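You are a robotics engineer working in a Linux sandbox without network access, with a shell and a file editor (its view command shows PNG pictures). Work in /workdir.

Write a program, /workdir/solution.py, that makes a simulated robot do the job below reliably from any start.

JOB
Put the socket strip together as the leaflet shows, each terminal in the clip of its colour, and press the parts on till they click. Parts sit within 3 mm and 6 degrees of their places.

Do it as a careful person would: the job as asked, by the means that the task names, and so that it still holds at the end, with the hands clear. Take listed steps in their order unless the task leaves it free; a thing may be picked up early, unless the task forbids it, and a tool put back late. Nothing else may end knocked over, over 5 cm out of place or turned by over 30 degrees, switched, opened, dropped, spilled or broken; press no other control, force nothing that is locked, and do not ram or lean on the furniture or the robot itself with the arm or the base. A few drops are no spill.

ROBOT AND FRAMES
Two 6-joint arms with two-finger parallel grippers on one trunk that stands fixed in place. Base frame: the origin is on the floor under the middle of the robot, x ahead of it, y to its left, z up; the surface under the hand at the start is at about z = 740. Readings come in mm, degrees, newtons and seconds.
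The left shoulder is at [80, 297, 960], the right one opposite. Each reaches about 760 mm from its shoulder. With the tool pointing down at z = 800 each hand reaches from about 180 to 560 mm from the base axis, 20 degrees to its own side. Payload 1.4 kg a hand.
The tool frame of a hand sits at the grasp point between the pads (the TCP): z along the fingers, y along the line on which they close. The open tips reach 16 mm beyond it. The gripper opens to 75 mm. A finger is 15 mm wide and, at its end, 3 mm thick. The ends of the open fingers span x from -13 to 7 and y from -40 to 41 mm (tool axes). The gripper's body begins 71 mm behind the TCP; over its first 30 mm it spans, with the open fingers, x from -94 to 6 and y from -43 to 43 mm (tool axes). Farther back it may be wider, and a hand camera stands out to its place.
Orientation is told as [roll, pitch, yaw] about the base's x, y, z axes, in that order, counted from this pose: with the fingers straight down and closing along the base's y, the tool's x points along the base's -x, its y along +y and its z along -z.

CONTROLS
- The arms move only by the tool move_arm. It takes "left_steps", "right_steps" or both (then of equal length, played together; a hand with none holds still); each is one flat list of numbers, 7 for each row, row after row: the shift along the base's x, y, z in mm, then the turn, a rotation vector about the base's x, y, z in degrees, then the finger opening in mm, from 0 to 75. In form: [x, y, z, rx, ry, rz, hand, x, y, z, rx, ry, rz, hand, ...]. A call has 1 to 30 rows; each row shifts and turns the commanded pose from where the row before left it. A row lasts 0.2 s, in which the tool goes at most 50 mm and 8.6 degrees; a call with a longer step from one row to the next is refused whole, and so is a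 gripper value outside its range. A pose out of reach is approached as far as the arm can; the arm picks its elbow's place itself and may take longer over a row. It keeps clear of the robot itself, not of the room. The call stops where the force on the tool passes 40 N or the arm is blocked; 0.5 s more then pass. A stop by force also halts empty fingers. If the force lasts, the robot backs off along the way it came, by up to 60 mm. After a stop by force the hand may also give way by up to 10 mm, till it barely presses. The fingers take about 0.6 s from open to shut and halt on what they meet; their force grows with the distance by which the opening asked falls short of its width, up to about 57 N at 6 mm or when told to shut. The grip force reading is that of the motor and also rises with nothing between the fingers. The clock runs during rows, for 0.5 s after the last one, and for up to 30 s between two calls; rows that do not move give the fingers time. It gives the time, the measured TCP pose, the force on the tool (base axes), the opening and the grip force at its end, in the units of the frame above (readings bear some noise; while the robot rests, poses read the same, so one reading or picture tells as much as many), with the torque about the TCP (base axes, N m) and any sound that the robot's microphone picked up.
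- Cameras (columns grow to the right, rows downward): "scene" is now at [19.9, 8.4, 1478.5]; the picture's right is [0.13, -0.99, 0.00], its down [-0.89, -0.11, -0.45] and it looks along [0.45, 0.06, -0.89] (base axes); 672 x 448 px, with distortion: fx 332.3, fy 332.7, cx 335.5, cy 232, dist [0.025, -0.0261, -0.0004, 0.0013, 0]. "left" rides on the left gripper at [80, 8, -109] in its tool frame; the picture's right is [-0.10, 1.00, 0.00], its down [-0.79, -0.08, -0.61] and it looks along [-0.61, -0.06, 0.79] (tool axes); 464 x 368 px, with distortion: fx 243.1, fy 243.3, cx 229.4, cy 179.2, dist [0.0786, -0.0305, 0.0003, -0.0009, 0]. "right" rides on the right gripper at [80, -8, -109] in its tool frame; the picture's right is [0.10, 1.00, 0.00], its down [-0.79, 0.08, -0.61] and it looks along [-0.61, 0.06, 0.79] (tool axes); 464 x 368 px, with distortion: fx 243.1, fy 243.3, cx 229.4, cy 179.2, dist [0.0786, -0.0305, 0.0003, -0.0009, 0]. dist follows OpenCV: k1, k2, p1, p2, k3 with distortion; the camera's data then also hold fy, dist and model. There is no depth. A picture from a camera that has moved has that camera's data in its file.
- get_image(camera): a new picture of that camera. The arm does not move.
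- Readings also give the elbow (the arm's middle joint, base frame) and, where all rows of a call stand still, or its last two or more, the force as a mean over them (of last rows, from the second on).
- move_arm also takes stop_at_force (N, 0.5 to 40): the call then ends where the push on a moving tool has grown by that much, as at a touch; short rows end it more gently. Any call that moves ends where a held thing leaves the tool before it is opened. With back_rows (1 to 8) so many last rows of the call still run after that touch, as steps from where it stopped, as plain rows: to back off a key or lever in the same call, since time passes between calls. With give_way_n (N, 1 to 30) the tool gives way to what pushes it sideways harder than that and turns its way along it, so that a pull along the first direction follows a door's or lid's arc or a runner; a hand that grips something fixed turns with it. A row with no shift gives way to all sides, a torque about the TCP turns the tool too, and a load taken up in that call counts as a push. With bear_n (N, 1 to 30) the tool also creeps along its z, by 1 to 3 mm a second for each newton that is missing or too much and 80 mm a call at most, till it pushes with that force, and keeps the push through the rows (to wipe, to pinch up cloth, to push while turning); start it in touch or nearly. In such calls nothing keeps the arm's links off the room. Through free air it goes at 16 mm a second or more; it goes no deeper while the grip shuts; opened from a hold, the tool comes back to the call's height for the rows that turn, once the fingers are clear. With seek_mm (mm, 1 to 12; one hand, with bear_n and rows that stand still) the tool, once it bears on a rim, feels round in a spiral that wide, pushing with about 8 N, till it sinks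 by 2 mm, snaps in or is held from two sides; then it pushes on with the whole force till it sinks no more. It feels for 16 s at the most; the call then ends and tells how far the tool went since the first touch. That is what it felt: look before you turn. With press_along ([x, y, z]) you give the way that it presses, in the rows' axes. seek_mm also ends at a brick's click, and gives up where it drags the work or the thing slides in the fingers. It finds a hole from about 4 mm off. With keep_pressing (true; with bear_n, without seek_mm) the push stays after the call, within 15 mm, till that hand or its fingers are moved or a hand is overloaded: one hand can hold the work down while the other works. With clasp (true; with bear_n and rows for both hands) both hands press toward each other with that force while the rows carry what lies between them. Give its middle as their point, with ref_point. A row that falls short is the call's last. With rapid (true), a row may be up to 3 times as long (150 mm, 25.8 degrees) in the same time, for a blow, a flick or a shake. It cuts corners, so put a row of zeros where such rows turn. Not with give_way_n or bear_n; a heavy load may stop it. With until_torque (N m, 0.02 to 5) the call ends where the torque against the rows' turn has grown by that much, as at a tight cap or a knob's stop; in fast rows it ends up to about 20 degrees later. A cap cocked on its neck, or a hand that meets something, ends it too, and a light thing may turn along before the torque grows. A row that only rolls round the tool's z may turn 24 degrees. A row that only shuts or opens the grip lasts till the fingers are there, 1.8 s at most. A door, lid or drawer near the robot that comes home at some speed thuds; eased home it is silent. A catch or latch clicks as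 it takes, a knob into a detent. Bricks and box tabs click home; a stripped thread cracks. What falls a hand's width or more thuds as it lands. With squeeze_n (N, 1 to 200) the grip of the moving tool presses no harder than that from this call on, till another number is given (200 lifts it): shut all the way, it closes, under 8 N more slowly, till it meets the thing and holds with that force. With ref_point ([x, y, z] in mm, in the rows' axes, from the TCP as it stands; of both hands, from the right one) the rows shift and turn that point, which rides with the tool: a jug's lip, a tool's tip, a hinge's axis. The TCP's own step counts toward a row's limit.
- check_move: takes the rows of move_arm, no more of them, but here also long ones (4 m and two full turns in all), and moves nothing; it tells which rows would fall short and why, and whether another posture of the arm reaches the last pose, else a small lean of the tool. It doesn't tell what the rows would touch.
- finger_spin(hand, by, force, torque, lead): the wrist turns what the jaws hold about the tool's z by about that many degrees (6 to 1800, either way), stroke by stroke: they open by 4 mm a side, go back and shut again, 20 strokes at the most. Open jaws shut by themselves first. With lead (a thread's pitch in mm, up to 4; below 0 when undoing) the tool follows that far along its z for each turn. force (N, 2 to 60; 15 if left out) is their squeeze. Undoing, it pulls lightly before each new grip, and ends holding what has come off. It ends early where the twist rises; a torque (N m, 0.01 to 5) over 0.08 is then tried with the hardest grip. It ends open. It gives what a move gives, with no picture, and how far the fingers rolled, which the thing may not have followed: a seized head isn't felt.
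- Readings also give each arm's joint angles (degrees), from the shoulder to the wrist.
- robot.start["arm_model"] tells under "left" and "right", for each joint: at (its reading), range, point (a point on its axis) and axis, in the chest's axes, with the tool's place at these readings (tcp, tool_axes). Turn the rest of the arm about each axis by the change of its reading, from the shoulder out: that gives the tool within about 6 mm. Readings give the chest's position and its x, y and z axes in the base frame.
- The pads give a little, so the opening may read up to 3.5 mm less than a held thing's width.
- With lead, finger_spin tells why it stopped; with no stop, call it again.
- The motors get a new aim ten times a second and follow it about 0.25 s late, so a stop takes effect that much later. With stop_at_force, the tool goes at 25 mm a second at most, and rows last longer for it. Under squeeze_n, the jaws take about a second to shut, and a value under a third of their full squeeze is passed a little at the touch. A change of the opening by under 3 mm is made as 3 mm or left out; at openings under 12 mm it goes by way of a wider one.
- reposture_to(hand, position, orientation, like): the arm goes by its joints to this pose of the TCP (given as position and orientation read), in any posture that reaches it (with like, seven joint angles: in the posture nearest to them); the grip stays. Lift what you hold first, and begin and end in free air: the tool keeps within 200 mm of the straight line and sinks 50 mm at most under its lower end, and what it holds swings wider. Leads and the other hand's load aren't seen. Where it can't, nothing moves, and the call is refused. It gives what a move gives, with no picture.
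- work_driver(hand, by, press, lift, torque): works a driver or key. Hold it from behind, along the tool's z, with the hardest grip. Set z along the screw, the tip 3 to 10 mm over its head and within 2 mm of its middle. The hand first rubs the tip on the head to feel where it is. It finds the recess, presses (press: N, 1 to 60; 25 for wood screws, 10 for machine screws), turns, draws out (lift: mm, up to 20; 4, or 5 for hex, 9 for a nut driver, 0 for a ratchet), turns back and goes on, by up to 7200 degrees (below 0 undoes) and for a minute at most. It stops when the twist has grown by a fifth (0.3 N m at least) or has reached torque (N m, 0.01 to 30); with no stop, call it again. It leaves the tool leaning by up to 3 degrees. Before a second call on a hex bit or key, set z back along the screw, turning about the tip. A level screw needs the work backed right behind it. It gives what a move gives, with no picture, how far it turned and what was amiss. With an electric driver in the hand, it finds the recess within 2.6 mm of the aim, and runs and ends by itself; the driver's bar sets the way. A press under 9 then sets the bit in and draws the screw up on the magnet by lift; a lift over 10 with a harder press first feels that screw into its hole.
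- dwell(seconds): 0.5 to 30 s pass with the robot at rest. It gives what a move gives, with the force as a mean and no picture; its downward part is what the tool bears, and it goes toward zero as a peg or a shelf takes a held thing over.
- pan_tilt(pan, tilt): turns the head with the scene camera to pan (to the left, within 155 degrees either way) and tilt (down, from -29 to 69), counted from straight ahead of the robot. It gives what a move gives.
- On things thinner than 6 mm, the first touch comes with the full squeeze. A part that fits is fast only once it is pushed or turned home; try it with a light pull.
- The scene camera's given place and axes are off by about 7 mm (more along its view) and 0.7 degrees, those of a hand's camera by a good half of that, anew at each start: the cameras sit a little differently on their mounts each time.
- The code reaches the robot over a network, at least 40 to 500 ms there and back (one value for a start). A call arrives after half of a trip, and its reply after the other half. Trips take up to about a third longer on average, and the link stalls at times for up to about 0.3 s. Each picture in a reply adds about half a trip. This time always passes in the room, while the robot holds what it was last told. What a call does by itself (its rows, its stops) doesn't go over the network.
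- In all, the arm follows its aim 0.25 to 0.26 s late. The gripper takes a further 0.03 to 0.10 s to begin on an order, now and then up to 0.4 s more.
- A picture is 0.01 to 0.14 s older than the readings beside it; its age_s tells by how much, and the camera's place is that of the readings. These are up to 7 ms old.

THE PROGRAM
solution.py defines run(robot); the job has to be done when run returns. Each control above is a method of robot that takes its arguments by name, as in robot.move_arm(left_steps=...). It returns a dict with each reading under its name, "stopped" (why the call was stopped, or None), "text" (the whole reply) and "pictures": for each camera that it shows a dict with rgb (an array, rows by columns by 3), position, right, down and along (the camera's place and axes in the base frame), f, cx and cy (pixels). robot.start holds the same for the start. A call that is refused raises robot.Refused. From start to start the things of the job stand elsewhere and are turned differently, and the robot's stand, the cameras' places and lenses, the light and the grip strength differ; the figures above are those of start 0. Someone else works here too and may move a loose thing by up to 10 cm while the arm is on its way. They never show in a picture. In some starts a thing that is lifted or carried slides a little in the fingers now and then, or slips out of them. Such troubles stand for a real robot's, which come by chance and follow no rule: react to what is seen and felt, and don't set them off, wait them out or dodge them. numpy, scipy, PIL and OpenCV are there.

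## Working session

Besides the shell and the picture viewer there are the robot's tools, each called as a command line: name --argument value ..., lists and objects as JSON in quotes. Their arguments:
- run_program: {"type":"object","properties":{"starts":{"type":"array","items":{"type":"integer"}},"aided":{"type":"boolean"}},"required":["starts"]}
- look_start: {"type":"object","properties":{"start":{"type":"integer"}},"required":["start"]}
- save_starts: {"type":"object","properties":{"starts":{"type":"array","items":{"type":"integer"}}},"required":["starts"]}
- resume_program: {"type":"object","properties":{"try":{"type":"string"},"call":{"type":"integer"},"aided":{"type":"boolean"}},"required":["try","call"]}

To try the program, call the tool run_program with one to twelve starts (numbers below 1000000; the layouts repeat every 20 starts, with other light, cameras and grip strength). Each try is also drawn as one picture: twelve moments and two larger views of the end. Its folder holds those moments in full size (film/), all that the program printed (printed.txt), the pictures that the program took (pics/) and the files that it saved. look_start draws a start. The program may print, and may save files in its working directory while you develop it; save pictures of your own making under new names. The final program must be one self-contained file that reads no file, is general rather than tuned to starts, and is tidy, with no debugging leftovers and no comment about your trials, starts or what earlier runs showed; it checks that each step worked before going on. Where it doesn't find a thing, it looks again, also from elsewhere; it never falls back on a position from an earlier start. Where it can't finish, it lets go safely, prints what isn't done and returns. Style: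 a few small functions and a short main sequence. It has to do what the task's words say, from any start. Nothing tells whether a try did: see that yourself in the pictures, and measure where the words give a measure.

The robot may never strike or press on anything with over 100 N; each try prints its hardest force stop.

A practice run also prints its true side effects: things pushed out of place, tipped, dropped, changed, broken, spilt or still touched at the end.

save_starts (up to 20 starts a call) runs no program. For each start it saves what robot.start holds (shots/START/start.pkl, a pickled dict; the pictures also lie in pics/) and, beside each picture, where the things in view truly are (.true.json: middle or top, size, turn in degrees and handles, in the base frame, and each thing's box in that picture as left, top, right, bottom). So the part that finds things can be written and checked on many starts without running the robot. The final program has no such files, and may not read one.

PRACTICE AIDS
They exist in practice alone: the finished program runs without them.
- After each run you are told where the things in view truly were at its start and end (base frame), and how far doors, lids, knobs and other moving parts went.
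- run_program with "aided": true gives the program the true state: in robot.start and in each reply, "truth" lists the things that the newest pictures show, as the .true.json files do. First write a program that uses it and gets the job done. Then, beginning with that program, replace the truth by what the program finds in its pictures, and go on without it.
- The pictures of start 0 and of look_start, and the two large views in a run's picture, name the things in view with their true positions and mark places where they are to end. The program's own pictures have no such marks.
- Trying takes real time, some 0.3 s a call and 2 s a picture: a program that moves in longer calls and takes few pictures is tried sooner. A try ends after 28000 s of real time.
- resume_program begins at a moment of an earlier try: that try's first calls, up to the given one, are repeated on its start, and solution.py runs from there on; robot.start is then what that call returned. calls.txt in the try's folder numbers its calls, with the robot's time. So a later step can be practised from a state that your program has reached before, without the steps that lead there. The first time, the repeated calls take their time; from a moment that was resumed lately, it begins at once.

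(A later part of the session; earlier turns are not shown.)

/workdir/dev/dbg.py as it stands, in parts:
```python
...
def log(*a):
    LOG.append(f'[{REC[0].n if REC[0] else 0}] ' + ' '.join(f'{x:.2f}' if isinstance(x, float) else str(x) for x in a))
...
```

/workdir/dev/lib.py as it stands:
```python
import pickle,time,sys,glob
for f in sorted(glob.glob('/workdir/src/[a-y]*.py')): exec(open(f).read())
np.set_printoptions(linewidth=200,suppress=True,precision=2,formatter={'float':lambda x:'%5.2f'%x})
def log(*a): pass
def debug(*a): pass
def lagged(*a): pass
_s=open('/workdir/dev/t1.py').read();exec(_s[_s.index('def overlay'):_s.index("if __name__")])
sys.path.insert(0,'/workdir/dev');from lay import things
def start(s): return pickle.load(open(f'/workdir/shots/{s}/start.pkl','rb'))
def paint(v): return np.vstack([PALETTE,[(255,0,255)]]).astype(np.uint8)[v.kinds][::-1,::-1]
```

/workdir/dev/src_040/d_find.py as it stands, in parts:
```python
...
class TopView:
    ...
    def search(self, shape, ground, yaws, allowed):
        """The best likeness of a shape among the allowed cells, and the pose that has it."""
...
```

View /workdir/pics/m0.png

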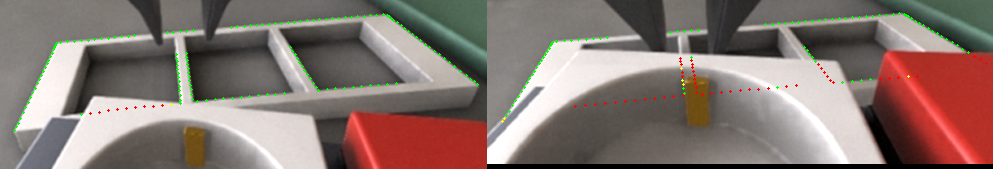

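```bash
cd /workdir && cat > dev/ln.py <<'EOF'
import glob,re,sys,collections
T=collections.defaultdict(list)
for f in sorted(sum([glob.glob(f'/workdir/runs/{r}_*/log.txt') for r in sys.argv[1:]],[])):
    cur=None
    for l in list(open(f))+['=== end']:
        if '===' in l:
            if cur and cur[1]:
                T[cur[0]].append(cur[1])
                if cur[1]>=5: print(f.split('/')[-2],cur[1],cur[2].strip()[:110])
            m=re.search(r'=== fit (?:\w+ (?=terminal))?(\w+)',l); cur=[m[1],0,l] if m else None
        if 'LAND' in l and cur: cur[1]+=1
for k,v in T.items(): print(k,len(v),round(sum(v)/len(v),2),sorted(collections.Counter(v).items()))
EOF
python dev/ln.py 030 031 035 039 040; sed -n '/^\[399\] === fit rocker/,/^\[439\]/p' runs/040_start111/log.txt | cut -c1-190
```

```text
030_start13 15 [433] === fit cover right 4.54 [  0. -20.  90.] [ -0.  -20.   90.3]
030_start15 5 [29] === fit brown terminal left 3.00 [  0. -15. -75.] [  0. -15. -90.]
030_start19 13 [334] === fit rocker left 3.10 [  0. -15. -90.] [  0.   -15.   -88.71]
030_start20 9 [408] === fit cover right 3.39 [  0. -15.  90.] [ -0.   -15.    84.54]
030_start31 6 [102] === fit grommet left 3.24 [ -0. -15.  15.] [  0.   -15.    -7.68]
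030_start34 9 [364] === fit cover right 3.00 [  0. -15.  90.] [  0.   -15.    89.01]
031_start23 6 [172] === fit grommet left 4.93 [ -0. -15.  -0.] [  0.  -15.   -0.5]
031_start37 10 [341] === fit rocker right 4.98 [  0. -15.  90.] [  0.   -15.   108.74]
031_start51 5 [113] === fit grommet left 3.44 [ -0. -15.  15.] [ -0.   -15.    -7.86]
039_start108 11 [438] === fit cover right 4.99 [  0. -15.  90.] [  0.   -15.    86.13]
039_start110 11 [340] === fit rocker left 3.00 [  0. -15. -90.] [ -0.   -15.   -89.38]
039_start111 10 [155] === fit grommet left 3.00 [ -0. -15.  15.] [ -0.   -15.     1.05]
040_start111 15 [399] === fit rocker left 7.58 [  0. -25. -90.] [ -0.   -25.   -89.65]
040_start112 9 [366] === fit rocker left 3.57 [   0.  -15. -105.] [ -0.   -15.   -92.21]
040_start112 9 [510] === fit cover right 8.33 [ -0. -25.  78.] [  0.   -25.    73.06]
040_start114 6 [395] === fit cover right 3.00 [  0. -15.  90.] [  0.   -15.    86.79]
040_start117 6 [532] === fit cover right 5.57 [  0. -15.  84.] [  0.   -15.   104.37]
040_start131 5 [176] === fit grommet left 3.00 [ -0. -15.  15.] [ -0.   -15.    -0.68]
terminal 174 1.18 [(1, 155), (2, 11), (3, 5), (4, 2), (5, 1)]
grommet 114 1.68 [(1, 79), (2, 13), (3, 14), (4, 3), (5, 2), (6, 2), (10, 1)]
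carrier 54 1.07 [(1, 52), (2, 1), (4, 1)]
socket 108 1.07 [(1, 104), (2, 2), (4, 2)]
switch 52 1.08 [(1, 50), (3, 2)]
rocker 104 2.11 [(1, 64), (2, 15), (3, 13), (4, 7), (9, 1), (10, 1), (11, 1), (13, 1), (15, 1)]
cover 51 2.47 [(1, 33), (2, 7), (3, 2), (4, 2), (6, 2), (9, 3), (11, 1), (15, 1)]
[399] === fit rocker left 7.58 [  0. -25. -90.] [ -0.   -25.   -89.65]
[401]    fit 177 rocker [ 0.07  0.19 -0.06 -0.04  0.01 -0.03 -5.31 -2.58  0.   -0.   -0.    1.6 ] score [0.85] [72.]
[401]    fit 178 rocker [ -0.5    0.27  -0.06  -0.06   0.09  -0.03  17.88   1.8    0.     0.     0.   -12.95] score [0.33] [56.]
[401]    fit 179 rocker [ 0.03 -0.01 -0.12 -0.01 -0.   -0.1   0.01 -1.28  0.   -0.    0.   12.53] score [0.19] [65.]
[401]    fit 180 rocker [ 0.04  0.13  0.07 -0.    0.01 -0.11 -0.74 -0.93  0.   -0.   -0.   11.45] score [0.85] [72.]
[401]    fit 181 rocker [ 0.01  0.12  0.07 -0.    0.01 -0.03 -1.16 -0.79  0.   -0.   -0.    1.69] score [0.85] [72.]
[401]    fit 182 rocker [ -0.06   0.11   0.12  -0.01   0.01   0.21  -1.78   0.11   0.     0.    -0.   -27.52] score [0.87] [72.]
[401]    fit 183 rocker [-0.04  0.1   0.08 -0.01  0.    0.07 -0.98 -0.2   0.    0.   -0.   -9.93] score [0.21] [77.]
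[401]    fit 184 rocker [-0.01  0.1   0.13  0.01  0.01 -0.01  0.3  -0.11  0.   -0.   -0.   -0.68] score [0.86] [72.]
[403]    fit 185 rocker [-0.15  0.13 -0.02 -0.02  0.03 -0.02  0.35 -1.09  0.   -0.   -0.   -0.34] score [0.84] [70.]
[405]    fit 186 rocker [ 0.01  0.   -0.06 -0.03  0.   -0.01 -0.24 -0.14 -0.   -0.    0.    0.1 ] score [0.87] [69.]
[405] grasp err [-1.85 -0.98 -0.97 -0.02  0.13 -0.28]
[406] closed 46.10 46.5
[409]    fit 187 housing [-0.03 -0.16 -0.24  0.01 -0.13  0.01  0.37 -0.5  -0.    0.    0.    0.04  0.25  0.    0.33 -0.02  0.46  0.03] score [0.82 0.81] [221.  45.]
[411]    fit 188 housing [-0.01  0.04 -0.06  0.11 -0.13  0.15 -0.19 -0.55 -0.    0.    0.    0.23 -0.06  0.01  0.05 -0.02  0.13  0.03] score [0.77 0.94] [208.  45.]
[412] STAGE [-2.42 -3.81  7.1  -5.13 -9.16]
[413] STAGE [-3.34 -5.39 -0.74 -4.49 -8.98]
[414] STAGE [ 1.34 -3.65 -0.49 -4.77 -8.94]
[415] STAGE [ 0.8  -2.62 -0.57 -3.63 -9.02]
[416] STAGE [ 1.64  3.79 -0.42  0.15 -0.2 ]
[417] STAGE [ 1.3   3.75  0.4  -0.83 -0.42]
[418]    fit 189 housing [ 0.01 -0.19  0.33  0.03  0.06  0.11  0.35  2.89 -0.    0.   -0.   -1.43 -0.06 -0.05 -0.02 -0.    0.03  0.02] score [0.84 0.81] [212.  45.]
[418] LAND rocker ('00d1.5', 1, 1, 2.9) [ 0.27 -1.24  6.23  0.66 -0.27  1.62] [4.1, -0.8, 1.8]
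[421]    fit 190 housing [-0.01 -0.02 -0.08  0.06 -0.1   0.07  0.01 -0.12 -0.    0.    0.    0.04 -0.05 -0.01  0.08 -0.01  0.12  0.02] score [0.77 0.94] [210.  45.]
[422] STAGE [-3.66 -3.61  7.24 -5.12 -9.09]
[423] STAGE [-4.04 -5.1  -0.13 -5.12 -9.09]
[424] STAGE [ 0.71 -4.64 -0.45 -4.78 -8.54]
[425] STAGE [ 0.16 -3.56 -0.15 -3.11 -8.36]
[426] STAGE [ 1.94  3.84  0.07  0.32 -0.37]
[427] STAGE [ 1.83  3.85  0.99 -0.48 -0.58]
[428]    fit 191 housing [ 0.04 -0.12  0.23 -0.05  0.13  0.1  -0.27  2.63 -0.   -0.   -0.   -1.25 -0.08 -0.06 -0.01  0.01  0.02 -0.01] score [0.8  0.83] [212.  45.]
[428] LAND rocker ('00d0.5', 1, 1, 2.6) [ 1.73 -0.1   6.78  0.41 -0.41  1.44] [4.4, -1.5, 1.3]
[431]    fit 192 housing [-0.01 -0.06 -0.    0.02 -0.01 -0.02  0.54  0.86 -0.   -0.   -0.    0.07 -0.01  0.05  0.08 -0.03  0.12  0.05] score [0.84 0.9 ] [193.  45.]
[432] STAGE [-3.92 -3.84  7.21 -5.07 -9.12]
[433] STAGE [-3.76 -3.61 -0.16 -5.13 -9.13]
[434] STAGE [ 0.41 -4.41  0.6  -5.24 -8.64]
[435] STAGE [ 0.2  -3.86  1.62 -3.15 -9.06]
[436] STAGE [ 0.98  0.04  1.62  0.78 -0.05]
[437] STAGE [ 0.58 -0.14 -0.17  0.33 -0.37]
[438]    fit 193 housing [-0.   -0.03 -0.09 -0.    0.03  0.   -0.06 -0.43 -0.    0.   -0.    0.07 -0.05  0.01 -0.01  0.01  0.02 -0.02] score [0.76 0.81] [209.  45.]
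[438] LAND rocker ('01d1', 1, -1, 0.4) [ 0.78  1.28  6.42  0.44 -0.36  0.35] [-6.1, 2.0, 4.5]
[441]    fit 194 housing [-0.02  0.09  0.05  0.01 -0.08  0.05  0.09 -1.13  0.    0.    0.    0.03 -0.04 -0.01  0.06 -0.01  0.09  0.02] score [0.76 0.94] [205.  45.]
[442] STAGE [-3.41 -4.59  5.55 -4.82 -9.07]
[443] STAGE [-3.62 -5.13 -0.8  -4.78 -9.  ]
[444] STAGE [-2.26 -4.82 -0.58 -4.22 -8.7 ]
[445] STAGE [-1.04 -2.78 -0.61 -3.59 -8.71]
[446] STAGE [ 0.78  4.39  0.15  0.08 -0.18]
[447] STAGE [ 0.24  4.29  0.63 -0.98 -0.32]
[448]    fit 195 housing [ 0.05 -0.17  0.32 -0.05  0.06  0.15 -0.44  4.43 -0.   -0.   -0.   -2.51 -0.01  0.02 -0.   -0.01  0.02  0.03] score [0.77 0.79] [207.  45.]
[448] LAND rocker ('00d2', 1, 1, 4.4) [ 0.47 -2.16  6.39  0.87 -0.2   2.6 ] [4.7, -0.2, 1.5]
[451]    fit 196 housing [-0.02 -0.01 -0.02 -0.03 -0.07 -0.    0.51 -0.28 -0.   -0.    0.   -0.12  0.   -0.02  0.05  0.01  0.05 -0.  ] score [0.83 0.94] [195.  45.]
[452] STAGE [-4.51 -6.38  4.96 -4.75 -9.09]
[453] STAGE [-3.83 -3.32 -0.47 -5.35 -9.15]
[454] STAGE [ 0.67 -3.4  -0.57 -4.96 -8.43]
[455] STAGE [-0.02 -2.09 -0.36 -3.43 -8.52]
[456] STAGE [ 0.44  2.98 -0.17  0.44 -0.05]
[457] STAGE [-0.02  3.07  0.77 -0.27 -0.07]
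[458]    fit 197 housing [ 0.05 -0.03  0.23 -0.1   0.07  0.08 -0.49  2.78  0.   -0.   -0.   -1.29 -0.07 -0.   -0.02  0.01  0.01  0.  ] score [0.79 0.88] [211.  45.]
[458] LAND rocker ('10d1.5', 1, 1, 2.8) [ 0.38 -1.01  6.03  0.15  0.03  1.29] [4.5, -1.2, 1.6]
[461]    fit 198 housing [-0.01 -0.09 -0.1  -0.02 -0.08 -0.    0.17  0.22 -0.   -0.    0.   -0.13  0.07 -0.01  0.07  0.01  0.07 -0.01] score [0.78 0.94] [207.  45.]
[462] STAGE [-3.29 -3.43  8.65 -4.92 -9.19]
[463] STAGE [-3.36 -4.17  0.06 -5.18 -9.26]
[464] STAGE [ 0.26 -3.62 -0.22 -4.69 -8.78]
[465] STAGE [-0.51 -3.34  0.06 -3.4  -8.6 ]
[466] STAGE [ 0.17  3.49  0.23 -0.21 -0.05]
[467] STAGE [ 0.02  3.71  1.39 -0.71 -0.08]
[468]    fit 199 housing [ 0.05 -0.03  0.29 -0.03  0.14  0.15 -0.85  3.46  0.   -0.   -0.   -2.11 -0.08  0.01 -0.04 -0.01  0.    0.02] score [0.84 0.83] [211.  45.]
[468] LAND rocker ('00d0.5', 1, 1, 3.6) [ 0.54 -1.93  6.33  0.46  0.11  2.22] [4.3, -1.4, 1.7]
[471]    fit 200 housing [-0.02 -0.04 -0.05 -0.03 -0.15 -0.01  0.57  0.01 -0.   -0.    0.   -0.1   0.03  0.02  0.04  0.01  0.03 -0.02] score [0.8  0.92] [210.  45.]
[472] STAGE [-4.26 -3.6   7.81 -5.3  -9.31]
[473] STAGE [-3.25 -5.77 -0.65 -4.83 -9.32]
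[474] STAGE [-1.78 -5.68 -0.56 -4.41 -8.99]
[475] STAGE [-1.87 -3.17 -0.29 -3.05 -8.7 ]
[476] STAGE [1.05 1.81 0.18 0.53 0.06]
[477] STAGE [ 0.76  1.75  1.04 -0.2   0.02]
[478]    fit 201 housing [ 0.03 -0.03  0.2  -0.09  0.1   0.08 -0.33  2.5   0.   -0.   -0.   -1.17 -0.05 -0.   -0.03 -0.01  0.    0.03] score [0.83 0.79] [207.  45.]
[478] LAND rocker ('00d1', 1, 1, 2.5) [ 0.89 -1.82  6.39  0.12  0.14  1.38] [4.2, -1.2, 2.0]
[481]    fit 202 housing [-0.03 -0.04 -0.05 -0.11 -0.09 -0.16  0.65  1.14  0.   -0.    0.   -0.19  0.01  0.    0.03 -0.01  0.06  0.02] score [0.87 0.92] [190.  45.]
[482] STAGE [-2.48 -1.88  4.45 -5.15 -9.21]
[483] STAGE [-2.39 -5.16 -0.04 -4.62 -9.22]
[484] STAGE [-0.92 -5.82  1.54 -4.68 -8.62]
[485] STAGE [-1.09 -4.26  1.59 -3.05 -8.74]
[486] STAGE [ 2.72 -0.85  1.48  0.98 -0.29]
[487] STAGE [ 2.59 -1.2   0.02  0.6  -0.18]
[488]    fit 203 housing [ 0.03 -0.06 -0.08  0.04  0.15 -0.05 -0.47  0.25 -0.   -0.   -0.    0.17 -0.02  0.01 -0.01  0.02  0.   -0.02] score [0.74 0.83] [212.  45.]
[488] LAND rocker ('01d2', 1, -1, 0.5) [ 2.92  1.57  6.73  0.72 -0.05 -0.35] [-5.3, 0.0, 3.9]
[491]    fit 204 housing [-0.03  0.11  0.06 -0.03 -0.14  0.04  0.59 -1.5   0.   -0.    0.    0.03 -0.01 -0.01  0.03  0.01  0.01 -0.02] score [0.78 0.94] [207.  45.]
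[492] STAGE [-4.14 -3.84  6.22 -4.76 -9.07]
[493] STAGE [-4.18 -4.53 -0.88 -5.15 -9.11]
[494] STAGE [ 0.16 -3.34 -0.85 -4.85 -9.18]
[495] STAGE [ 0.11 -1.74 -0.38 -3.5  -8.98]
[496] STAGE [ 0.24  1.52 -1.1   0.56  0.33]
[497] STAGE [-0.03  1.52  0.06 -0.47  0.19]
[498]    fit 205 housing [ 0.02  0.01  0.11 -0.03  0.04  0.02 -0.23  1.34  0.   -0.   -0.   -0.42 -0.08 -0.03 -0.02  0.01  0.   -0.  ] score [0.76 0.84] [208.  45.]
[498] LAND rocker ('00d1.5', 1, 1, 1.4) [ 0.19 -0.56  5.6   0.37  0.24  0.61] [5.4, -0.9, 1.3]
[501]    fit 206 housing [-0.01 -0.02 -0.03 -0.   -0.02 -0.    0.25 -0.19 -0.   -0.    0.    0.02  0.1  -0.    0.08  0.02  0.04 -0.02] score [0.79 0.94] [210.  45.]
[502] STAGE [-3.65 -4.45  7.21 -5.3  -9.1 ]
[503] STAGE [-3.59 -3.37  0.83 -5.05 -9.1 ]
[504] STAGE [ 1.51 -4.05  0.06 -4.54 -9.18]
[505] STAGE [ 0.84 -2.59  0.03 -3.4  -8.93]
[506] STAGE [ 0.52  0.27 -0.84  0.98  0.09]
[507] STAGE [0.25 0.33 0.06 0.17 0.05]
[508]    fit 207 housing [ 0.03  0.02  0.06 -0.03  0.12  0.02 -0.31  0.67  0.   -0.   -0.   -0.12 -0.1   0.01 -0.04 -0.01 -0.    0.02] score [0.73 0.88] [207.  45.]
[508] LAND rocker ('10d0.5', 1, 1, 0.7) [ 0.38 -0.67  5.67 -0.2   0.18  0.3 ] [5.0, -0.7, -0.5]
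[511]    fit 208 housing [-0.02 -0.05 -0.08  0.01 -0.07  0.02  0.42 -0.35 -0.    0.    0.   -0.03  0.07  0.02  0.06  0.01  0.05 -0.01] score [0.79 0.94] [210.  45.]
[512] STAGE [-3.7  -3.96  7.94 -5.03 -9.16]
[513] STAGE [-3.7  -3.55 -0.09 -5.01 -9.13]
[514] STAGE [ 0.45 -3.78  0.46 -4.92 -8.47]
[515] STAGE [ 0.4  -3.5  -0.43 -3.44 -8.35]
[516] STAGE [0.21 3.44 0.01 0.49 0.25]
[517] STAGE [ 0.17  3.25  0.95 -0.59  0.1 ]
[518]    fit 209 housing [ 0.03 -0.04  0.23 -0.08  0.12  0.11 -0.7   2.95  0.   -0.   -0.   -1.73 -0.09  0.02 -0.05 -0.   -0.01  0.01] score [0.85 0.88] [211.  45.]
[518] LAND rocker ('00d1', 1, 1, 3.0) [ 0.7  -1.08  6.29  0.46  0.22  1.88] [4.5, -1.9, 1.2]
[521]    fit 210 housing [-0.01 -0.06 -0.05 -0.02 -0.1  -0.02  0.29  0.2  -0.   -0.    0.   -0.06  0.05  0.    0.02  0.   -0.01  0.  ] score [0.8  0.94] [210.  45.]
[522] STAGE [-4.1  -3.55  7.29 -5.18 -9.05]
[523] STAGE [-3.41 -5.09 -0.95 -4.81 -9.29]
[524] STAGE [ 0.68 -4.44  0.39 -5.01 -8.63]
[525] STAGE [-0.04 -3.25 -0.45 -3.23 -8.57]
[526] STAGE [ 2.9   3.51  0.11  0.39 -0.1 ]
[527] STAGE [ 2.68  3.1   1.1  -1.02 -0.19]
[528]    fit 211 housing [ 0.03 -0.03  0.11 -0.07  0.09  0.03 -0.45  1.7   0.   -0.   -0.   -0.56 -0.02 -0.03 -0.02  0.02 -0.01 -0.01] score [0.81 0.85] [212.  45.]
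[528] LAND rocker ('00d2', 1, 1, 1.8) [ 3.06  0.93  6.8   0.98 -0.1   0.32] [5.7, -2.2, 2.3]
[531]    fit 212 housing [-0.05 -0.05 -0.1  -0.   -0.17 -0.14  1.14  0.15 -0.   -0.    0.   -0.22  0.03  0.01  0.01 -0.02  0.03  0.03] score [0.85 0.92] [193.  45.]
[532] STAGE [-1.95 -1.21  3.75 -5.43 -9.37]
[533] STAGE [-1.89 -3.85  0.65 -4.75 -9.36]
[534] STAGE [-0.75 -4.05  1.71 -4.89 -8.27]
[535] STAGE [ 0.35 -2.59  2.35 -3.19 -8.68]
[536] STAGE [ 0.26 -1.53  1.3   0.93  0.37]
[537] STAGE [-0.02 -1.55 -0.37  0.44  0.17]
[538]    fit 213 housing [ 0.04 -0.03 -0.01  0.08  0.09 -0.03 -0.55  0.52 -0.    0.   -0.    0.12 -0.08 -0.01 -0.03  0.02 -0.01 -0.03] score [0.77 0.89] [209.  45.]
[538] LAND rocker ('01d1.5', 1, -1, 0.8) [ 0.56  0.8   5.89  0.38  0.25 -0.12] [-7.4, 1.0, 2.9]
[541]    fit 214 housing [-0.02  0.09  0.02  0.03 -0.04  0.04  0.35 -1.64  0.    0.    0.    0.09  0.05  0.01  0.04  0.01  0.02 -0.01] score [0.79 0.94] [212.  45.]
[542] STAGE [-3.55 -2.86  8.81 -5.31 -9.17]
[543] STAGE [-3.2  -3.3   0.55 -5.28 -9.2 ]
[544] STAGE [ 0.79 -3.77  1.5  -4.91 -8.32]
[545] STAGE [ 0.59 -2.57  0.41 -3.61 -8.5 ]
[546] STAGE [ 0.7   2.4  -0.04  0.54  0.4 ]
[547] STAGE [-0.16  2.17  1.03 -0.27  0.25]
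[548]    fit 215 housing [ 0.05  0.01  0.15 -0.09  0.04  0.05 -0.89  1.94  0.   -0.   -0.   -0.91 -0.06  0.   -0.03 -0.   -0.    0.01] score [0.78 0.84] [210.  45.]
[548] LAND rocker ('00d0.5', 1, 1, 2.1) [ 0.94 -0.64  6.37  0.18  0.29  0.74] [5.2, -1.1, 0.6]
[551]    fit 216 housing [-0.03 -0.06 -0.08 -0.   -0.04  0.01  0.74 -0.33 -0.    0.    0.   -0.13  0.06 -0.    0.06  0.01  0.05 -0.01] score [0.8  0.94] [213.  45.]
[552] STAGE [-3.99 -4.43  6.78 -4.81 -9.09]
[553] STAGE [-3.99 -3.65  0.15 -5.11 -9.08]
[554] STAGE [ 0.34 -3.21  0.83 -4.95 -8.43]
[555] STAGE [ 0.2  -2.39 -0.18 -3.58 -8.4 ]
[556] STAGE [-0.07  4.14 -2.22 -0.01  0.59]
[557] STAGE [-0.29  3.24 -3.46 -0.31  0.58]
[558]    fit 217 housing [ 0.02 -0.01  0.19 -0.13  0.05  0.03 -0.25  2.72  0.   -0.   -0.   -0.9   0.02 -0.01  0.01 -0.01  0.    0.02] score [0.79 0.76] [216.  26.]
[558] LAND rocker ('10d1', 1, 1, 2.7) [-0.15 -0.32  1.78  0.26  0.65  0.62] [6.2, -0.6, 0.3]
[559] DOWN [-0.19 -0.41  0.53  0.4   0.41  0.58] [-1.1, 0.1, 3.2]
[560] BEAR 10 [3.3, 0.1, 13.2] False
[561] !! snap None
[561] BEAR 15 [4.1, 1.1, 16.9] True
[564]    fit 218 housing [-0.   -0.01 -0.05  0.02 -0.02  0.01 -0.06 -0.3  -0.    0.    0.    0.   -0.02 -0.   -0.03 -0.   -0.02  0.  ] score [0.81 0.86] [218.  25.]
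[564] HOME [-0.44 -0.08  0.56  0.61  0.47  0.68]
[568]    fit 219 housing [ 0.02  0.05  0.08  0.02  0.    0.01 -0.59  0.58  0.    0.   -0.    0.09  0.12 -0.14  0.41 -0.04  0.12  0.04] score [0.83 0.82] [218.  53.]
[568] SEATED 0.82
[568] checkpoint 10
[568] served 40 40
[568] === move rocker right 4.61 [ 456.59 -150.22] [465.  -17.5] [  0. -15.  90.]
[572]    fit 220 rocker [-0.03 -0.1  -0.15  0.11 -0.09  0.13 -0.92  0.25 -0.    0.   -0.    3.02] score [0.94] [69.]
[572]    fit 221 rocker [ 0.03 -0.01 -0.03 -0.08 -0.15  0.03 -0.19  4.41 -0.   -0.    0.    2.85] score [0.32] [65.]
[572]    fit 222 rocker [-0.02  0.02  0.01  0.03  0.04  0.72  0.26 -0.6   0.    0.    0.   15.23] score [0.2] [63.]
[572]    fit 223 rocker [-0.04 -0.09 -0.15  0.13 -0.02  0.57 -1.74 -1.17 -0.    0.   -0.   12.27] score [0.93] [69.]
[572]    fit 224 rocker [-0.04 -0.1  -0.15  0.1  -0.05  0.12 -2.1  -0.33 -0.    0.   -0.    3.03] score [0.94] [69.]
[572]    fit 225 rocker [ -0.01  -0.11  -0.11   0.03  -0.12  -1.21  -1.86   2.56  -0.    -0.    -0.   -24.76] score [0.94] [69.]
[572]    fit 226 rocker [ -0.01  -0.05  -0.05  -0.1   -0.04  -0.69  -1.08   1.01  -0.    -0.     0.   -12.37] score [0.21] [74.]
[572]    fit 227 rocker [-0.02 -0.1  -0.15  0.08 -0.13 -0.02 -0.28  0.33 -0.   -0.   -0.    0.28] score [0.94] [69.]
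[574]    fit 228 rocker [-0.1  -0.1  -0.04  0.04  0.09  0.03 -1.47 -0.16 -0.   -0.   -0.    0.27] score [0.92] [70.]
[576]    fit 229 rocker [-0.05 -0.   -0.01 -0.01 -0.02  0.04 -0.34 -0.14 -0.    0.   -0.    0.15] score [0.83] [70.]
[576] grasp err [-2.94  2.99 -3.46 -0.28  0.38  0.51]
[578]    fit 230 rocker [-0.02  0.    0.03 -0.01 -0.04 -0.02 -0.11  0.18  0.   -0.   -0.    0.01] score [0.87] [70.]
[578] grasp err [-2.1   0.83 -2.69 -0.2   0.5   0.15]
[580]    fit 231 rocker [-0.02  0.03  0.04 -0.01 -0.04 -0.02 -0.19  0.16  0.   -0.   -0.    0.02] score [0.84] [70.]
[580] grasp err [-0.18  1.66 -0.33 -0.04 -0.04  0.04]
[581] closed 46.30 46.5
[587] === fit rocker left 6.24 [  0. -20. -90.] [  -0.    -20.   -104.01]
[591]    fit 232 rocker [-0.1   0.06 -0.01 -0.    0.03 -0.06  1.16 -2.92  0.   -0.   -0.   -0.29] score [0.84] [70.]
[591]    fit 233 rocker [ 0.09 -0.   -0.1  -0.03 -0.01  0.    0.75 -3.43  0.    0.   -0.    0.42] score [0.4] [66.]
[591]    fit 234 rocker [ 0.03  0.09  0.01  0.04  0.   -0.23  0.92 -0.3   0.   -0.   -0.   16.93] score [0.23] [66.]
[591]    fit 235 rocker [ 0.06  0.05  0.01  0.02  0.01 -0.14 -0.5   0.44  0.   -0.   -0.    9.34] score [0.86] [70.]
[591]    fit 236 rocker [ 0.03  0.04  0.04  0.    0.01 -0.01 -0.72  0.5   0.   -0.   -0.   -0.33] score [0.84] [70.]
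[591]    fit 237 rocker [ -0.06   0.01   0.12  -0.06   0.     0.37  -0.73   1.03  -0.     0.    -0.   -29.33] score [0.86] [70.]
[591]    fit 238 rocker [ -0.08  -0.1   -0.07  -0.04   0.     0.16  -0.27  -0.95  -0.     0.    -0.   -12.88] score [0.22] [75.]
[591]    fit 239 rocker [ 0.01  0.04  0.03  0.    0.01 -0.02 -0.32  0.13  0.   -0.   -0.    0.31] score [0.84] [70.]
[593]    fit 240 rocker [ 0.03  0.11 -0.01 -0.03  0.01 -0.03 -0.31 -0.23  0.   -0.   -0.    0.03] score [0.82] [70.]
[595]    fit 241 rocker [-0.01 -0.05 -0.08 -0.07  0.02 -0.02 -0.15 -0.32 -0.   -0.    0.   -0.1 ] score [0.77] [70.]
[595] grasp err [0.03 0.93 0.15 0.08 0.04 0.18]
[596] closed 46.10 46.5
[599]    fit 242 housing [ 0.02 -0.05 -0.01 -0.03  0.13 -0.03  0.68  0.53 -0.   -0.   -0.   -0.18 -1.08  0.05 -0.36  0.02  0.24 -0.04] score [0.69 0.94] [265.  46.]
[599]    fit 243 housing [ 0.03 -0.05 -0.01 -0.03  0.13 -0.03  0.72  0.56 -0.   -0.   -0.   -0.18 -1.08  0.05 -0.35  0.02  0.24 -0.04] score [0.7  0.94] [265.  46.]
[601]    fit 244 housing [ 0.05  0.01 -0.06  0.09 -0.1   0.02 -1.73 -0.16 -0.    0.    0.    0.07  0.01  0.08 -0.06  0.01  0.03 -0.02] score [0.67 0.84] [286.  46.]
[601]    fit 245 housing [ 0.   -0.   -0.03  0.08 -0.1   0.04 -2.16 -0.2  -0.    0.    0.    0.15 -0.02  0.08 -0.07  0.01  0.04 -0.02] score [0.69 0.86] [286.  46.]
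[602] STAGE [-5.97 -3.16  7.11 -5.11 -8.92]
[603] STAGE [-4.91 -3.54 -0.73 -5.22 -8.86]
[604] STAGE [ 1.32 -3.54  0.03 -4.94 -8.39]
[605] STAGE [ 1.09  0.56 -2.66 -4.16 -8.78]
[606] STAGE [ 0.95  1.01 -3.83  0.87  0.25]
[607] STAGE [ 0.76  1.03 -4.13 -0.19  0.45]
[608]    fit 246 housing [ 0.02  0.01  0.02 -0.    0.02  0.02 -0.28  0.31  0.    0.   -0.   -0.08 -0.15  0.   -0.11 -0.02 -0.04  0.03] score [0.82 0.74] [173.  22.]
[608] LAND rocker ('00d1.5', -1, 1, 0.4) [-0.29  0.53  1.85  0.18 -0.47  0.47] [3.4, -1.3, -0.5]
[609] DOWN [-0.12  0.21  0.59  0.06 -0.45  0.44] [2.8, -0.1, 5.9]
[610] BEAR 10 [-0.6, -0.1, 11.0] False
[611] !! snap None
[611] BEAR 15 [-0.4, -0.4, 16.8] True
[614]    fit 247 housing [ 0.02 -0.07 -0.01 -0.02 -0.02  0.01 -0.19  0.15 -0.   -0.    0.   -0.04 -0.56  0.   -0.43 -0.01 -0.28  0.01] score [0.84 0.74] [173.  22.]
[614] HOME [ 0.33  0.27  1.21  0.18 -0.64  0.43]
[618]    fit 248 housing [-0.    0.01  0.06 -0.01 -0.02 -0.    0.18  0.63  0.   -0.    0.    0.01 -0.09 -0.07  0.16 -0.03 -0.12  0.03] score [0.76 0.9 ] [234.  46.]
[618] SEATED 0.90
[618] checkpoint 11
[618] served 40 40
[618] === move cover right 9.15 [611.49 -92.9 ] [ 472.5 -100. ] [  0. -35.   6.]
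[622]    fit 249 cover [-0.07  0.16  0.19  0.25 -0.17 -0.05 -2.72 -2.84  0.    0.   -0.   -2.6 ] score [0.97] [354.]
[622]    fit 250 cover [-0.04  0.15  0.21  0.25 -0.16  0.   -0.34 -0.17  0.    0.   -0.   -0.02] score [0.97] [354.]
[624]    fit 251 cover [-0.03  0.02 -0.02 -0.    0.02 -0.   -0.27 -0.3   0.   -0.    0.    0.04] score [0.92] [354.]
[626]    fit 252 cover [ 0.02 -0.    0.    0.01 -0.02  0.    0.14  0.08 -0.    0.   -0.   -0.09] score [0.9] [305.]
[626] grasp err [-1.21 -0.98 -2.89 -0.34  0.39  0.07]
[628]    fit 253 cover [-0.01  0.01  0.04  0.02  0.03 -0.02 -0.2   0.19  0.    0.    0.    0.04] score [0.9] [305.]
[628] grasp err [-0.96 -0.04 -1.78 -0.01  0.33 -0.07]
[630]    fit 254 cover [-0.    0.   -0.01  0.01 -0.02  0.02  0.04 -0.06  0.    0.   -0.    0.07] score [0.87] [304.]
[630] grasp err [-0.83 -0.12 -1.26  0.06  0.3   0.03]
[632]    fit 255 cover [ 0.01 -0.02  0.02 -0.01 -0.03  0.    0.08  0.29 -0.    0.   -0.    0.  ] score [0.89] [292.]
[632] grasp err [ 1.77 -0.09  1.65  0.13 -0.43 -0.08]
[634]    fit 256 cover [-0.    0.13  0.04  0.   -0.01 -0.01  0.06 -0.33  0.   -0.   -0.   -0.1 ] score [0.87] [298.]
[634] grasp err [ 0.69 -0.36  0.4   0.15 -0.28 -0.36]
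[635] closed 3.80 5
[641] === move cover left 9.21 [ 472.5 -100. ] [555. 140.] [  0. -35.  -0.]
[645]    fit 257 cover [-0.    0.15  0.05 -0.1   0.39 -0.09 -1.13 -1.45  0.   -0.   -0.    0.19] score [0.98] [360.]
[645]    fit 258 cover [ 0.    0.13  0.08 -0.1   0.4  -0.07 -0.03 -0.11  0.   -0.   -0.    0.01] score [0.98] [360.]
[647]    fit 259 cover [-0.06  0.13 -0.04 -0.09  0.04  0.13 -0.17 -0.54  0.   -0.    0.   -0.06] score [0.94] [348.]
[649]    fit 260 cover [-0.02  0.04 -0.   -0.04 -0.02  0.05  0.08 -0.07  0.   -0.    0.    0.02] score [0.85] [297.]
[649] grasp err [-0.55 -1.12  0.75 -0.37  0.05  0.03]
[650] closed 3.80 5
[656] === move cover left 6.09 [555. 140.] [465. 425.] [  0. -25.  -0.]
[659]    fit 261 cover [ 0.02 -0.34 -0.14  0.22 -0.14  0.28  0.64  2.75 -0.    0.    0.   -0.02] score [0.97] [329.]
[659]    fit 262 cover [ 0.02 -0.32 -0.17  0.22 -0.14  0.27 -0.03  0.18 -0.    0.    0.    0.  ] score [0.97] [329.]
[661]    fit 263 cover [-0.05  0.12 -0.1  -0.02 -0.07  0.04 -0.19 -1.11  0.    0.    0.   -0.1 ] score [0.83] [313.]
[663]    fit 264 cover [-0.03  0.06 -0.01  0.02  0.04 -0.06  0.18 -0.27  0.   -0.   -0.    0.3 ] score [0.44] [272.]
[663]    fit 265 cover [ 0.01  0.04  0.02  0.02  0.05 -0.03  0.48 -0.49  0.   -0.   -0.    0.3 ] score [0.44] [272.]
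[663] MISHAP cover the cover is not where it was
[667] survey housing 0.88 [454.4  114.71 740.  ] -102.00
[667] survey cover 0.77 [564.98 133.62 740.  ] -90.00
[667] served 41 41
[667] === move cover left 6.60 [564.98 133.62] [465. 425.] [  0. -25.  -0.]
[669]    fit 266 cover [ 0.05  0.03 -0.14  0.02 -0.01  0.02 -5.66 -6.5  -0.    0.    0.    0.1 ] score [0.98] [318.]
[669]    fit 267 cover [ 0.   -0.02 -0.06  0.02 -0.01  0.01 -0.53 -0.26 -0.    0.    0.    0.03] score [0.98] [318.]
[671]    fit 268 cover [-0.06  0.08 -0.06  0.09  0.05  0.    0.35 -1.26  0.    0.   -0.   -0.  ] score [0.83] [314.]
[673]    fit 269 cover [ 0.02  0.05 -0.01 -0.04 -0.01  0.04 -0.27 -0.09  0.   -0.    0.   -0.18] score [0.43] [279.]
[673]    fit 270 cover [-0.    0.04  0.01 -0.04 -0.02  0.02 -0.53 -0.15  0.   -0.    0.   -0.18] score [0.43] [279.]
[673] MISHAP cover the cover is not where it was
[677] survey housing 0.88 [454.39 114.71 740.  ] -102.00
[677] survey cover 0.77 [564.98 133.62 740.  ] -90.00
[677] served 41 41
[677] === move cover left 6.59 [564.98 133.62] [465. 425.] [  0. -25.  -0.]
[679]    fit 271 cover [ 0.04  0.04 -0.11  0.02  0.    0.02 -5.8  -6.37 -0.    0.   -0.    0.15] score [0.97] [313.]
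[679]    fit 272 cover [ 0.   -0.01 -0.03  0.02 -0.    0.   -0.45 -0.29 -0.    0.    0.    0.01] score [0.97] [313.]
[681]    fit 273 cover [-0.01  0.05 -0.1   0.01  0.03  0.01 -0.14 -1.02  0.    0.   -0.   -0.06] score [0.85] [311.]
[683]    fit 274 cover [-0.    0.04 -0.   -0.01  0.    0.02 -0.02 -0.09  0.   -0.    0.   -0.13] score [0.45] [272.]
[683]    fit 275 cover [-0.    0.03  0.01 -0.02 -0.    0.   -0.03 -0.15  0.   -0.    0.   -0.15] score [0.44] [277.]
[683] MISHAP cover the cover is not where it was
[687] survey housing 0.89 [456.59 112.99 740.  ] -102.00
[687] survey cover 0.78 [567.42 131.31 740.  ] -90.00
[687] served 41 41
[687] === move cover left 6.73 [567.42 131.31] [465. 425.] [  0. -25.  -0.]
[689]    fit 276 cover [ 0.06  0.04 -0.21 -0.01 -0.01  0.02 -8.47 -8.47 -0.    0.    0.    0.21] score [0.97] [304.]
[689]    fit 277 cover [ 0.   -0.03 -0.1  -0.   -0.01  0.01 -0.65 -0.38 -0.    0.    0.    0.03] score [0.97] [304.]
[691]    fit 278 cover [-0.03  0.13  0.07  0.02 -0.04  0.04  0.17 -0.74  0.    0.    0.   -0.1 ] score [0.84] [313.]
[693]    fit 279 cover [-0.   -0.01 -0.06 -0.01  0.03  0.01 -0.05 -0.3  -0.   -0.   -0.   -0.12] score [0.45] [273.]
[693]    fit 280 cover [ 0.   -0.04 -0.01 -0.02  0.02 -0.01 -0.05 -0.49 -0.   -0.   -0.   -0.14] score [0.44] [273.]
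[693] MISHAP cover the cover is not where it was
[697] survey housing 0.89 [452.14 118.82 740.  ] -102.00
[697] survey cover 0.77 [562.53 138.4  740.  ] -90.00
[697] served 41 40
[697] === move cover left 6.39 [562.53 138.4 ] [457.5 432.5] [  0. -25.  -0.]
[699]    fit 281 cover [ 0.01 -0.01 -0.1   0.    0.01  0.   -1.69 -3.53 -0.    0.   -0.    0.32] score [0.98] [320.]
[699]    fit 282 cover [ 0.   -0.03 -0.06  0.01  0.   -0.   -0.11 -0.19 -0.    0.   -0.    0.  ] score [0.98] [320.]
[701]    fit 283 cover [-0.02  0.05 -0.07  0.03  0.03 -0.    0.08 -0.84  0.    0.   -0.   -0.08] score [0.84] [310.]
[703]    fit 284 cover [ 0.    0.11  0.    0.01  0.02  0.02 -0.08 -0.23  0.   -0.   -0.   -0.21] score [0.39] [270.]
[703]    fit 285 cover [ 0.    0.09  0.04 -0.02  0.02 -0.01 -0.13 -0.22  0.   -0.   -0.   -0.29] score [0.38] [275.]
[703] MISHAP cover the cover is not where it was
[707] survey housing 0.88 [454.39 117.   740.  ] -102.00
[707] survey cover 0.77 [564.98 133.62 740.  ] -90.00
[707] served 41 41
[707] === move cover left 6.56 [564.98 133.62] [465. 425.] [  0. -25.  -0.]
[709]    fit 286 cover [ 0.04  0.   -0.17  0.03  0.01  0.01 -5.87 -5.36 -0.    0.   -0.    0.26] score [0.97] [305.]
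[709]    fit 287 cover [ 0.   -0.04 -0.1   0.04  0.01 -0.   -0.45 -0.25 -0.    0.   -0.    0.02] score [0.97] [305.]
[711]    fit 288 cover [-0.    0.1  -0.04  0.07  0.    0.01 -0.28 -0.95  0.    0.   -0.   -0.07] score [0.84] [313.]
[713]    fit 289 cover [-0.    0.05 -0.02 -0.02  0.    0.02 -0.04 -0.22  0.   -0.    0.   -0.16] score [0.41] [278.]
[713]    fit 290 cover [-0.    0.03  0.01 -0.03 -0.    0.01 -0.04 -0.34  0.   -0.    0.   -0.2 ] score [0.41] [278.]
[713] MISHAP cover the cover is not where it was
[717] survey housing 0.88 [454.39 117.   740.  ] -102.00
[717] survey cover 0.77 [564.98 133.62 740.  ] -90.00
[717] served 41 41
[717] === move cover left 6.55 [564.98 133.62] [465. 425.] [  0. -25.  -0.]
[719]    fit 291 cover [ 0.04  0.03 -0.11  0.01 -0.    0.   -6.25 -5.47 -0.    0.   -0.    0.28] score [0.98] [315.]
[719]    fit 292 cover [ 0.   -0.02 -0.03  0.02  0.   -0.   -0.47 -0.24 -0.    0.   -0.    0.03] score [0.98] [315.]
[721]    fit 293 cover [-0.02  0.08 -0.05  0.02 -0.02  0.02 -0.03 -0.83  0.    0.    0.   -0.12] score [0.81] [308.]
[723]    fit 294 cover [-0.01  0.01 -0.03 -0.    0.    0.01  0.04 -0.19  0.    0.    0.   -0.06] score [0.41] [270.]
[723]    fit 295 cover [-0.    0.   -0.   -0.   -0.    0.    0.09 -0.33  0.    0.    0.   -0.08] score [0.41] [270.]
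[723] MISHAP cover the cover is not where it was
[727] survey housing 0.88 [454.39 117.   740.  ] -102.00
[727] survey cover 0.77 [564.98 133.62 740.  ] -90.00
[727] served 41 41
[727] === move cover left 6.54 [564.98 133.62] [465. 425.] [  0. -25.  -0.]
[729]    fit 296 cover [ 0.04  0.04 -0.09 -0.01  0.02  0.   -6.01 -5.3   0.    0.   -0.    0.27] score [0.97] [310.]
[729]    fit 297 cover [ 0.01 -0.01 -0.02 -0.    0.02 -0.01 -0.45 -0.23 -0.   -0.   -0.    0.02] score [0.97] [310.]
[731]    fit 298 cover [-0.    0.1   0.03  0.01 -0.    0.   -0.11 -0.59  0.   -0.    0.    0.04] score [0.81] [313.]
[733]    fit 299 cover [-0.01 -0.08 -0.05 -0.04 -0.    0.03  0.01 -0.19 -0.   -0.    0.   -0.17] score [0.46] [280.]
[733]    fit 300 cover [-0.   -0.09 -0.03 -0.05 -0.01  0.01  0.06 -0.34 -0.   -0.    0.   -0.2 ] score [0.46] [280.]
[733] MISHAP cover the cover is not where it was
[737] survey housing 0.89 [456.59 113.   740.  ] -102.00
[737] survey cover 0.78 [567.42 131.31 740.  ] -90.00
[737] served 41 41
[737] === move cover left 6.69 [567.42 131.31] [465. 425.] [  0. -25.  -0.]
[739]    fit 301 cover [ 0.06  0.01 -0.23 -0.01 -0.    0.01 -8.57 -7.09 -0.    0.   -0.    0.37] score [0.97] [307.]
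[739]    fit 302 cover [ 0.01 -0.05 -0.14 -0.   -0.    0.   -0.65 -0.3  -0.    0.   -0.    0.04] score [0.97] [307.]
[741]    fit 303 cover [-0.04  0.05 -0.07  0.08 -0.01  0.02  0.17 -1.   -0.    0.    0.   -0.16] score [0.83] [313.]
[743]    fit 304 cover [ 0.    0.03 -0.02 -0.03  0.    0.02 -0.09 -0.14  0.   -0.    0.   -0.15] score [0.41] [278.]
[743]    fit 305 cover [-0.    0.01  0.   -0.02 -0.    0.   -0.16 -0.27  0.   -0.    0.   -0.17] score [0.42] [278.]
[743] MISHAP cover the cover is not where it was
[747] survey housing 0.88 [452.14 118.82 740.  ] -102.00
[747] survey cover 0.78 [562.53 138.4  740.  ] -90.00
[747] served 41 40
[747] === move cover left 6.34 [562.53 138.4 ] [457.5 432.5] [  0. -25.  -0.]
[749]    fit 306 cover [ 0.01  0.01 -0.05  0.06  0.02 -0.01 -1.81 -2.54 -0.    0.   -0.    0.37] score [0.98] [322.]
[749]    fit 307 cover [ 0.   -0.01 -0.02  0.06  0.02 -0.01 -0.13 -0.13 -0.    0.   -0.    0.01] score [0.98] [322.]
[751]    fit 308 cover [ 0.02  0.05 -0.08  0.   -0.    0.01 -0.49 -0.75  0.    0.    0.   -0.05] score [0.85] [314.]
[753]    fit 309 cover [-0.01  0.01 -0.01 -0.03  0.01  0.    0.12 -0.08  0.   -0.   -0.   -0.05] score [0.39] [277.]
[753]    fit 310 cover [ 0.    0.   -0.   -0.03  0.01 -0.    0.25 -0.12  0.   -0.   -0.   -0.07] score [0.4] [277.]
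[753] MISHAP cover the cover is not where it was
```

```bash
cd /workdir && cat > dev/lq.py <<'EOF'
import glob,re,sys,collections,numpy as np
T=collections.defaultdict(list)
lead={'rocker':6,'cover':14.5,'grommet':22}
for f in sorted(sum([glob.glob(f'/workdir/runs/{r}_*/log.txt') for r in sys.argv[1:]],[])):
    n=0
    for l in open(f):
        if '===' in l: n=0
        m=re.search(r"LAND (\w+) \('(\w\w)d([\d.]+)', (-?1), (-?1), ([\d.]+)\) \[(.*?)\]",l)
        if m and m[1] in lead:
            e=np.array(m[7].split(),float); T[m[1],'first' if n==0 else m[2],'' if n==0 else m[3]].append((e[2]<lead[m[1]]-1.8,float(m[6]))); n+=1
for k in sorted(T): v=np.array(T[k]); print(k,len(v),v.mean(0).round(2))
EOF
python dev/lq.py 030 031 035 039 040
```

```text
('cover', '00', '0.5') 20 [0.5  1.43]
('cover', '00', '1') 3 [0.33 1.43]
('cover', '00', '1.5') 8 [0.5  1.76]
('cover', '00', '2') 6 [0.33 3.35]
('cover', '00', '2.5') 4 [0.   1.88]
('cover', '01', '0.5') 3 [0.   1.87]
('cover', '01', '1') 8 [0.25 1.66]
('cover', '01', '1.5') 5 [0.   1.42]
('cover', '01', '2') 2 [0.  0.7]
('cover', '01', '2.5') 3 [0.   1.07]
('cover', '10', '0.5') 2 [0.   0.85]
('cover', '10', '1.5') 7 [0.14 1.29]
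('cover', '11', '1.5') 4 [0.   3.25]
('cover', 'first', '') 51 [0.65 1.58]
('grommet', '00', '0.5') 33 [0.36 2.58]
('grommet', '00', '1') 1 [0.  1.1]
('grommet', '00', '1.5') 1 [0. 1.]
('grommet', '00', '2') 7 [0.43 1.74]
('grommet', '00', '2.5') 1 [0.  1.2]
('grommet', '01', '0.5') 1 [0.  2.2]
('grommet', '01', '1') 21 [0.67 1.69]
('grommet', '01', '1.5') 4 [0.75 1.3 ]
('grommet', '01', '2') 1 [0.  1.6]
('grommet', '10', '0.5') 1 [1.  1.7]
('grommet', '10', '1.5') 5 [0.4  1.72]
('grommet', '11', '1.5') 1 [1.  1.1]
('grommet', 'first', '') 114 [0.7  2.15]
('rocker', '00', '0.5') 37 [0.32 2.15]
('rocker', '00', '1') 6 [0.17 2.43]
('rocker', '00', '1.5') 6 [0.17 2.58]
('rocker', '00', '2') 9 [0.44 3.41]
('rocker', '00', '2.5') 6 [0.33 3.1 ]
('rocker', '01', '0.5') 1 [0.  0.6]
('rocker', '01', '1') 20 [0.6  1.74]
('rocker', '01', '1.5') 10 [0.3  0.75]
('rocker', '01', '2') 4 [0.   1.15]
('rocker', '01', '2.5') 1 [0.  0.8]
('rocker', '10', '0.5') 4 [0.25 2.62]
('rocker', '10', '1') 1 [1.  2.7]
('rocker', '10', '1.5') 8 [0.38 2.55]
('rocker', '11', '1.5') 2 [0.   0.35]
('rocker', 'first', '') 104 [0.64 2.53]
```

```bash
cd /workdir && cat dev/plan2.py; cat dev/sub.py; cat dev/build.sh; cat dev/x5.py | head -60
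```

```text
# dry run of the planner on shifted layouts with drift: plan2.py first last
exec(open('/workdir/dev/lib.py').read())
NAMES={'brown terminal':'brown','green terminal':'green terminal','blue terminal':'blue','socket':'socket module','switch':'switch module'}
OUT=[]
def log(*a):
    if a[0]=='=== move': OUT.append(f'<{a[1][:4]} {a[2][0]} {a[4].astype(int)}>{a[5].astype(int)}>')
    if a[0]=='=== fit': OUT.append(f'{a[1][:2]}{a[2][0]}')
def pick(arm,thing,grasp,width): arm.held=thing
def put(arm,place,c): arm.held.pose=place@flat(*rng.normal(size=2)*2);arm.held=None
def insert(arm,strip,seat,c):
    d=unit(strip.pose[:2,3]-arm.pivots[0,:2])*rng.exponential(DR)+rng.normal(size=2)*DR/3
    new=flat(*d)@strip.pose@flat(yaw=rng.normal()*1.5);t=Thing(HOUSING,new)
    if not (b.view.under(t,0)&b.trays).any(): strip.pose=new
    else: strip.pose=flat(d[0])@strip.pose
    arm.held=None
Bench.use=lambda s,a:None
class Rb: pass
DR=5;SH=12
for n in eval(sys.argv[1]):
    s=n%20;rng=np.random.default_rng(n);rb=Rb();rb.start=start(s);b=Bench(rb);TH=things(s);OUT.clear();t0=time.time()
    if s==11: TH=pickle.load(open('/workdir/runs/031_start51/calls.pkl','rb'))[3][3]['truth']
    D=flat(*rng.normal(size=2)*SH)
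    g=lambda n:[D@flat(*t['centre'][:2],t['foot_top_z'][0],t['yaw']) for t in TH if n in t['name'] and ('tray' in n)==('tray' in t['name'])]
    b.strip.pose=g('housing')[0]
    for k in LEAFLET:
        for part,T in zip([p for p in b.loose if p.kind is k],g(NAMES.get(k.name,k.name))): part.pose=T
    p=Picture(rb.start['pictures']['scene']);v=b.view=TopView(p,p.pose,(450,60),(300,700))
    TR=g('terminal tray')+g('module tray')
    if len(TR)<2: TR.append(D@flat(562,-92,740,-90))
    tr=[(abs(apply(inv(T),v.points)[...,:2])<[132,152]).all(2) for T in TR]
    b.trays=tr[0]|tr[1];b.gap=span(b.trays)&~b.trays
    if rng.random()<0.6:
        part=b.loose[rng.integers(12)]
        if part.pose is not None:
            sp=[q for q in b.spots(part) if 30<norm(q[:2,3]-part.pose[:2,3])<100 and q[2,3]>742]
            if sp: part.pose=flat(*sp[rng.integers(len(sp))][:3,3],yaw_of(part.pose)+rng.normal()*15)
    try:
        b.bring_housing()
        for k in LEAFLET:
            for seat in k.seats: b.fit(k,seat)
    except Mishap as m: OUT.append('FAIL '+k.name+' '+str(m)+f' strip {b.strip.pose[:2,3].astype(int)} parts {[p.pose[:2,3].astype(int).tolist() for p in b.found(k)]}')
    print(n,D[:2,3].astype(int),*OUT,f'{time.time()-t0:.0f}s',flush=True)
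def sub(f,a,b):
    f='/workdir/'+f;s=open(f).read(); assert s.count(a)==1,(f,a,s.count(a)); open(f,'w').write(s.replace(a,b))
#!/bin/bash
cd /workdir; cat src/[a-y]_*.py dev/dbg.py > solution.py
if [ -n "$2" ]; then python -c "
import zlib,base64,sys
print('BLOB =',base64.b64encode(zlib.compress(open('$2','rb').read())))" >> solution.py; fi
cat dev/$1 >> solution.py; python -c "import solution"
_attempt = Bench.attempt
def attempt(self, name, action, *a):
    checkpoint(str(12 - len(self.loose)), self)
    return _attempt(self, name, action, *a)
Bench.attempt = attempt
if 'BLOB' in globals():
    def run(robot):
        bench = restore(BLOB)
        steps = [(kind.name, bench.fit, kind, seat) for kind in LEAFLET for seat in kind.seats][12 - len(bench.loose):]
        while steps and bench.attempt(*steps[0]):
            steps.pop(0)
        bench.clear()
        print('left', len(steps))
run = harness(run)
```

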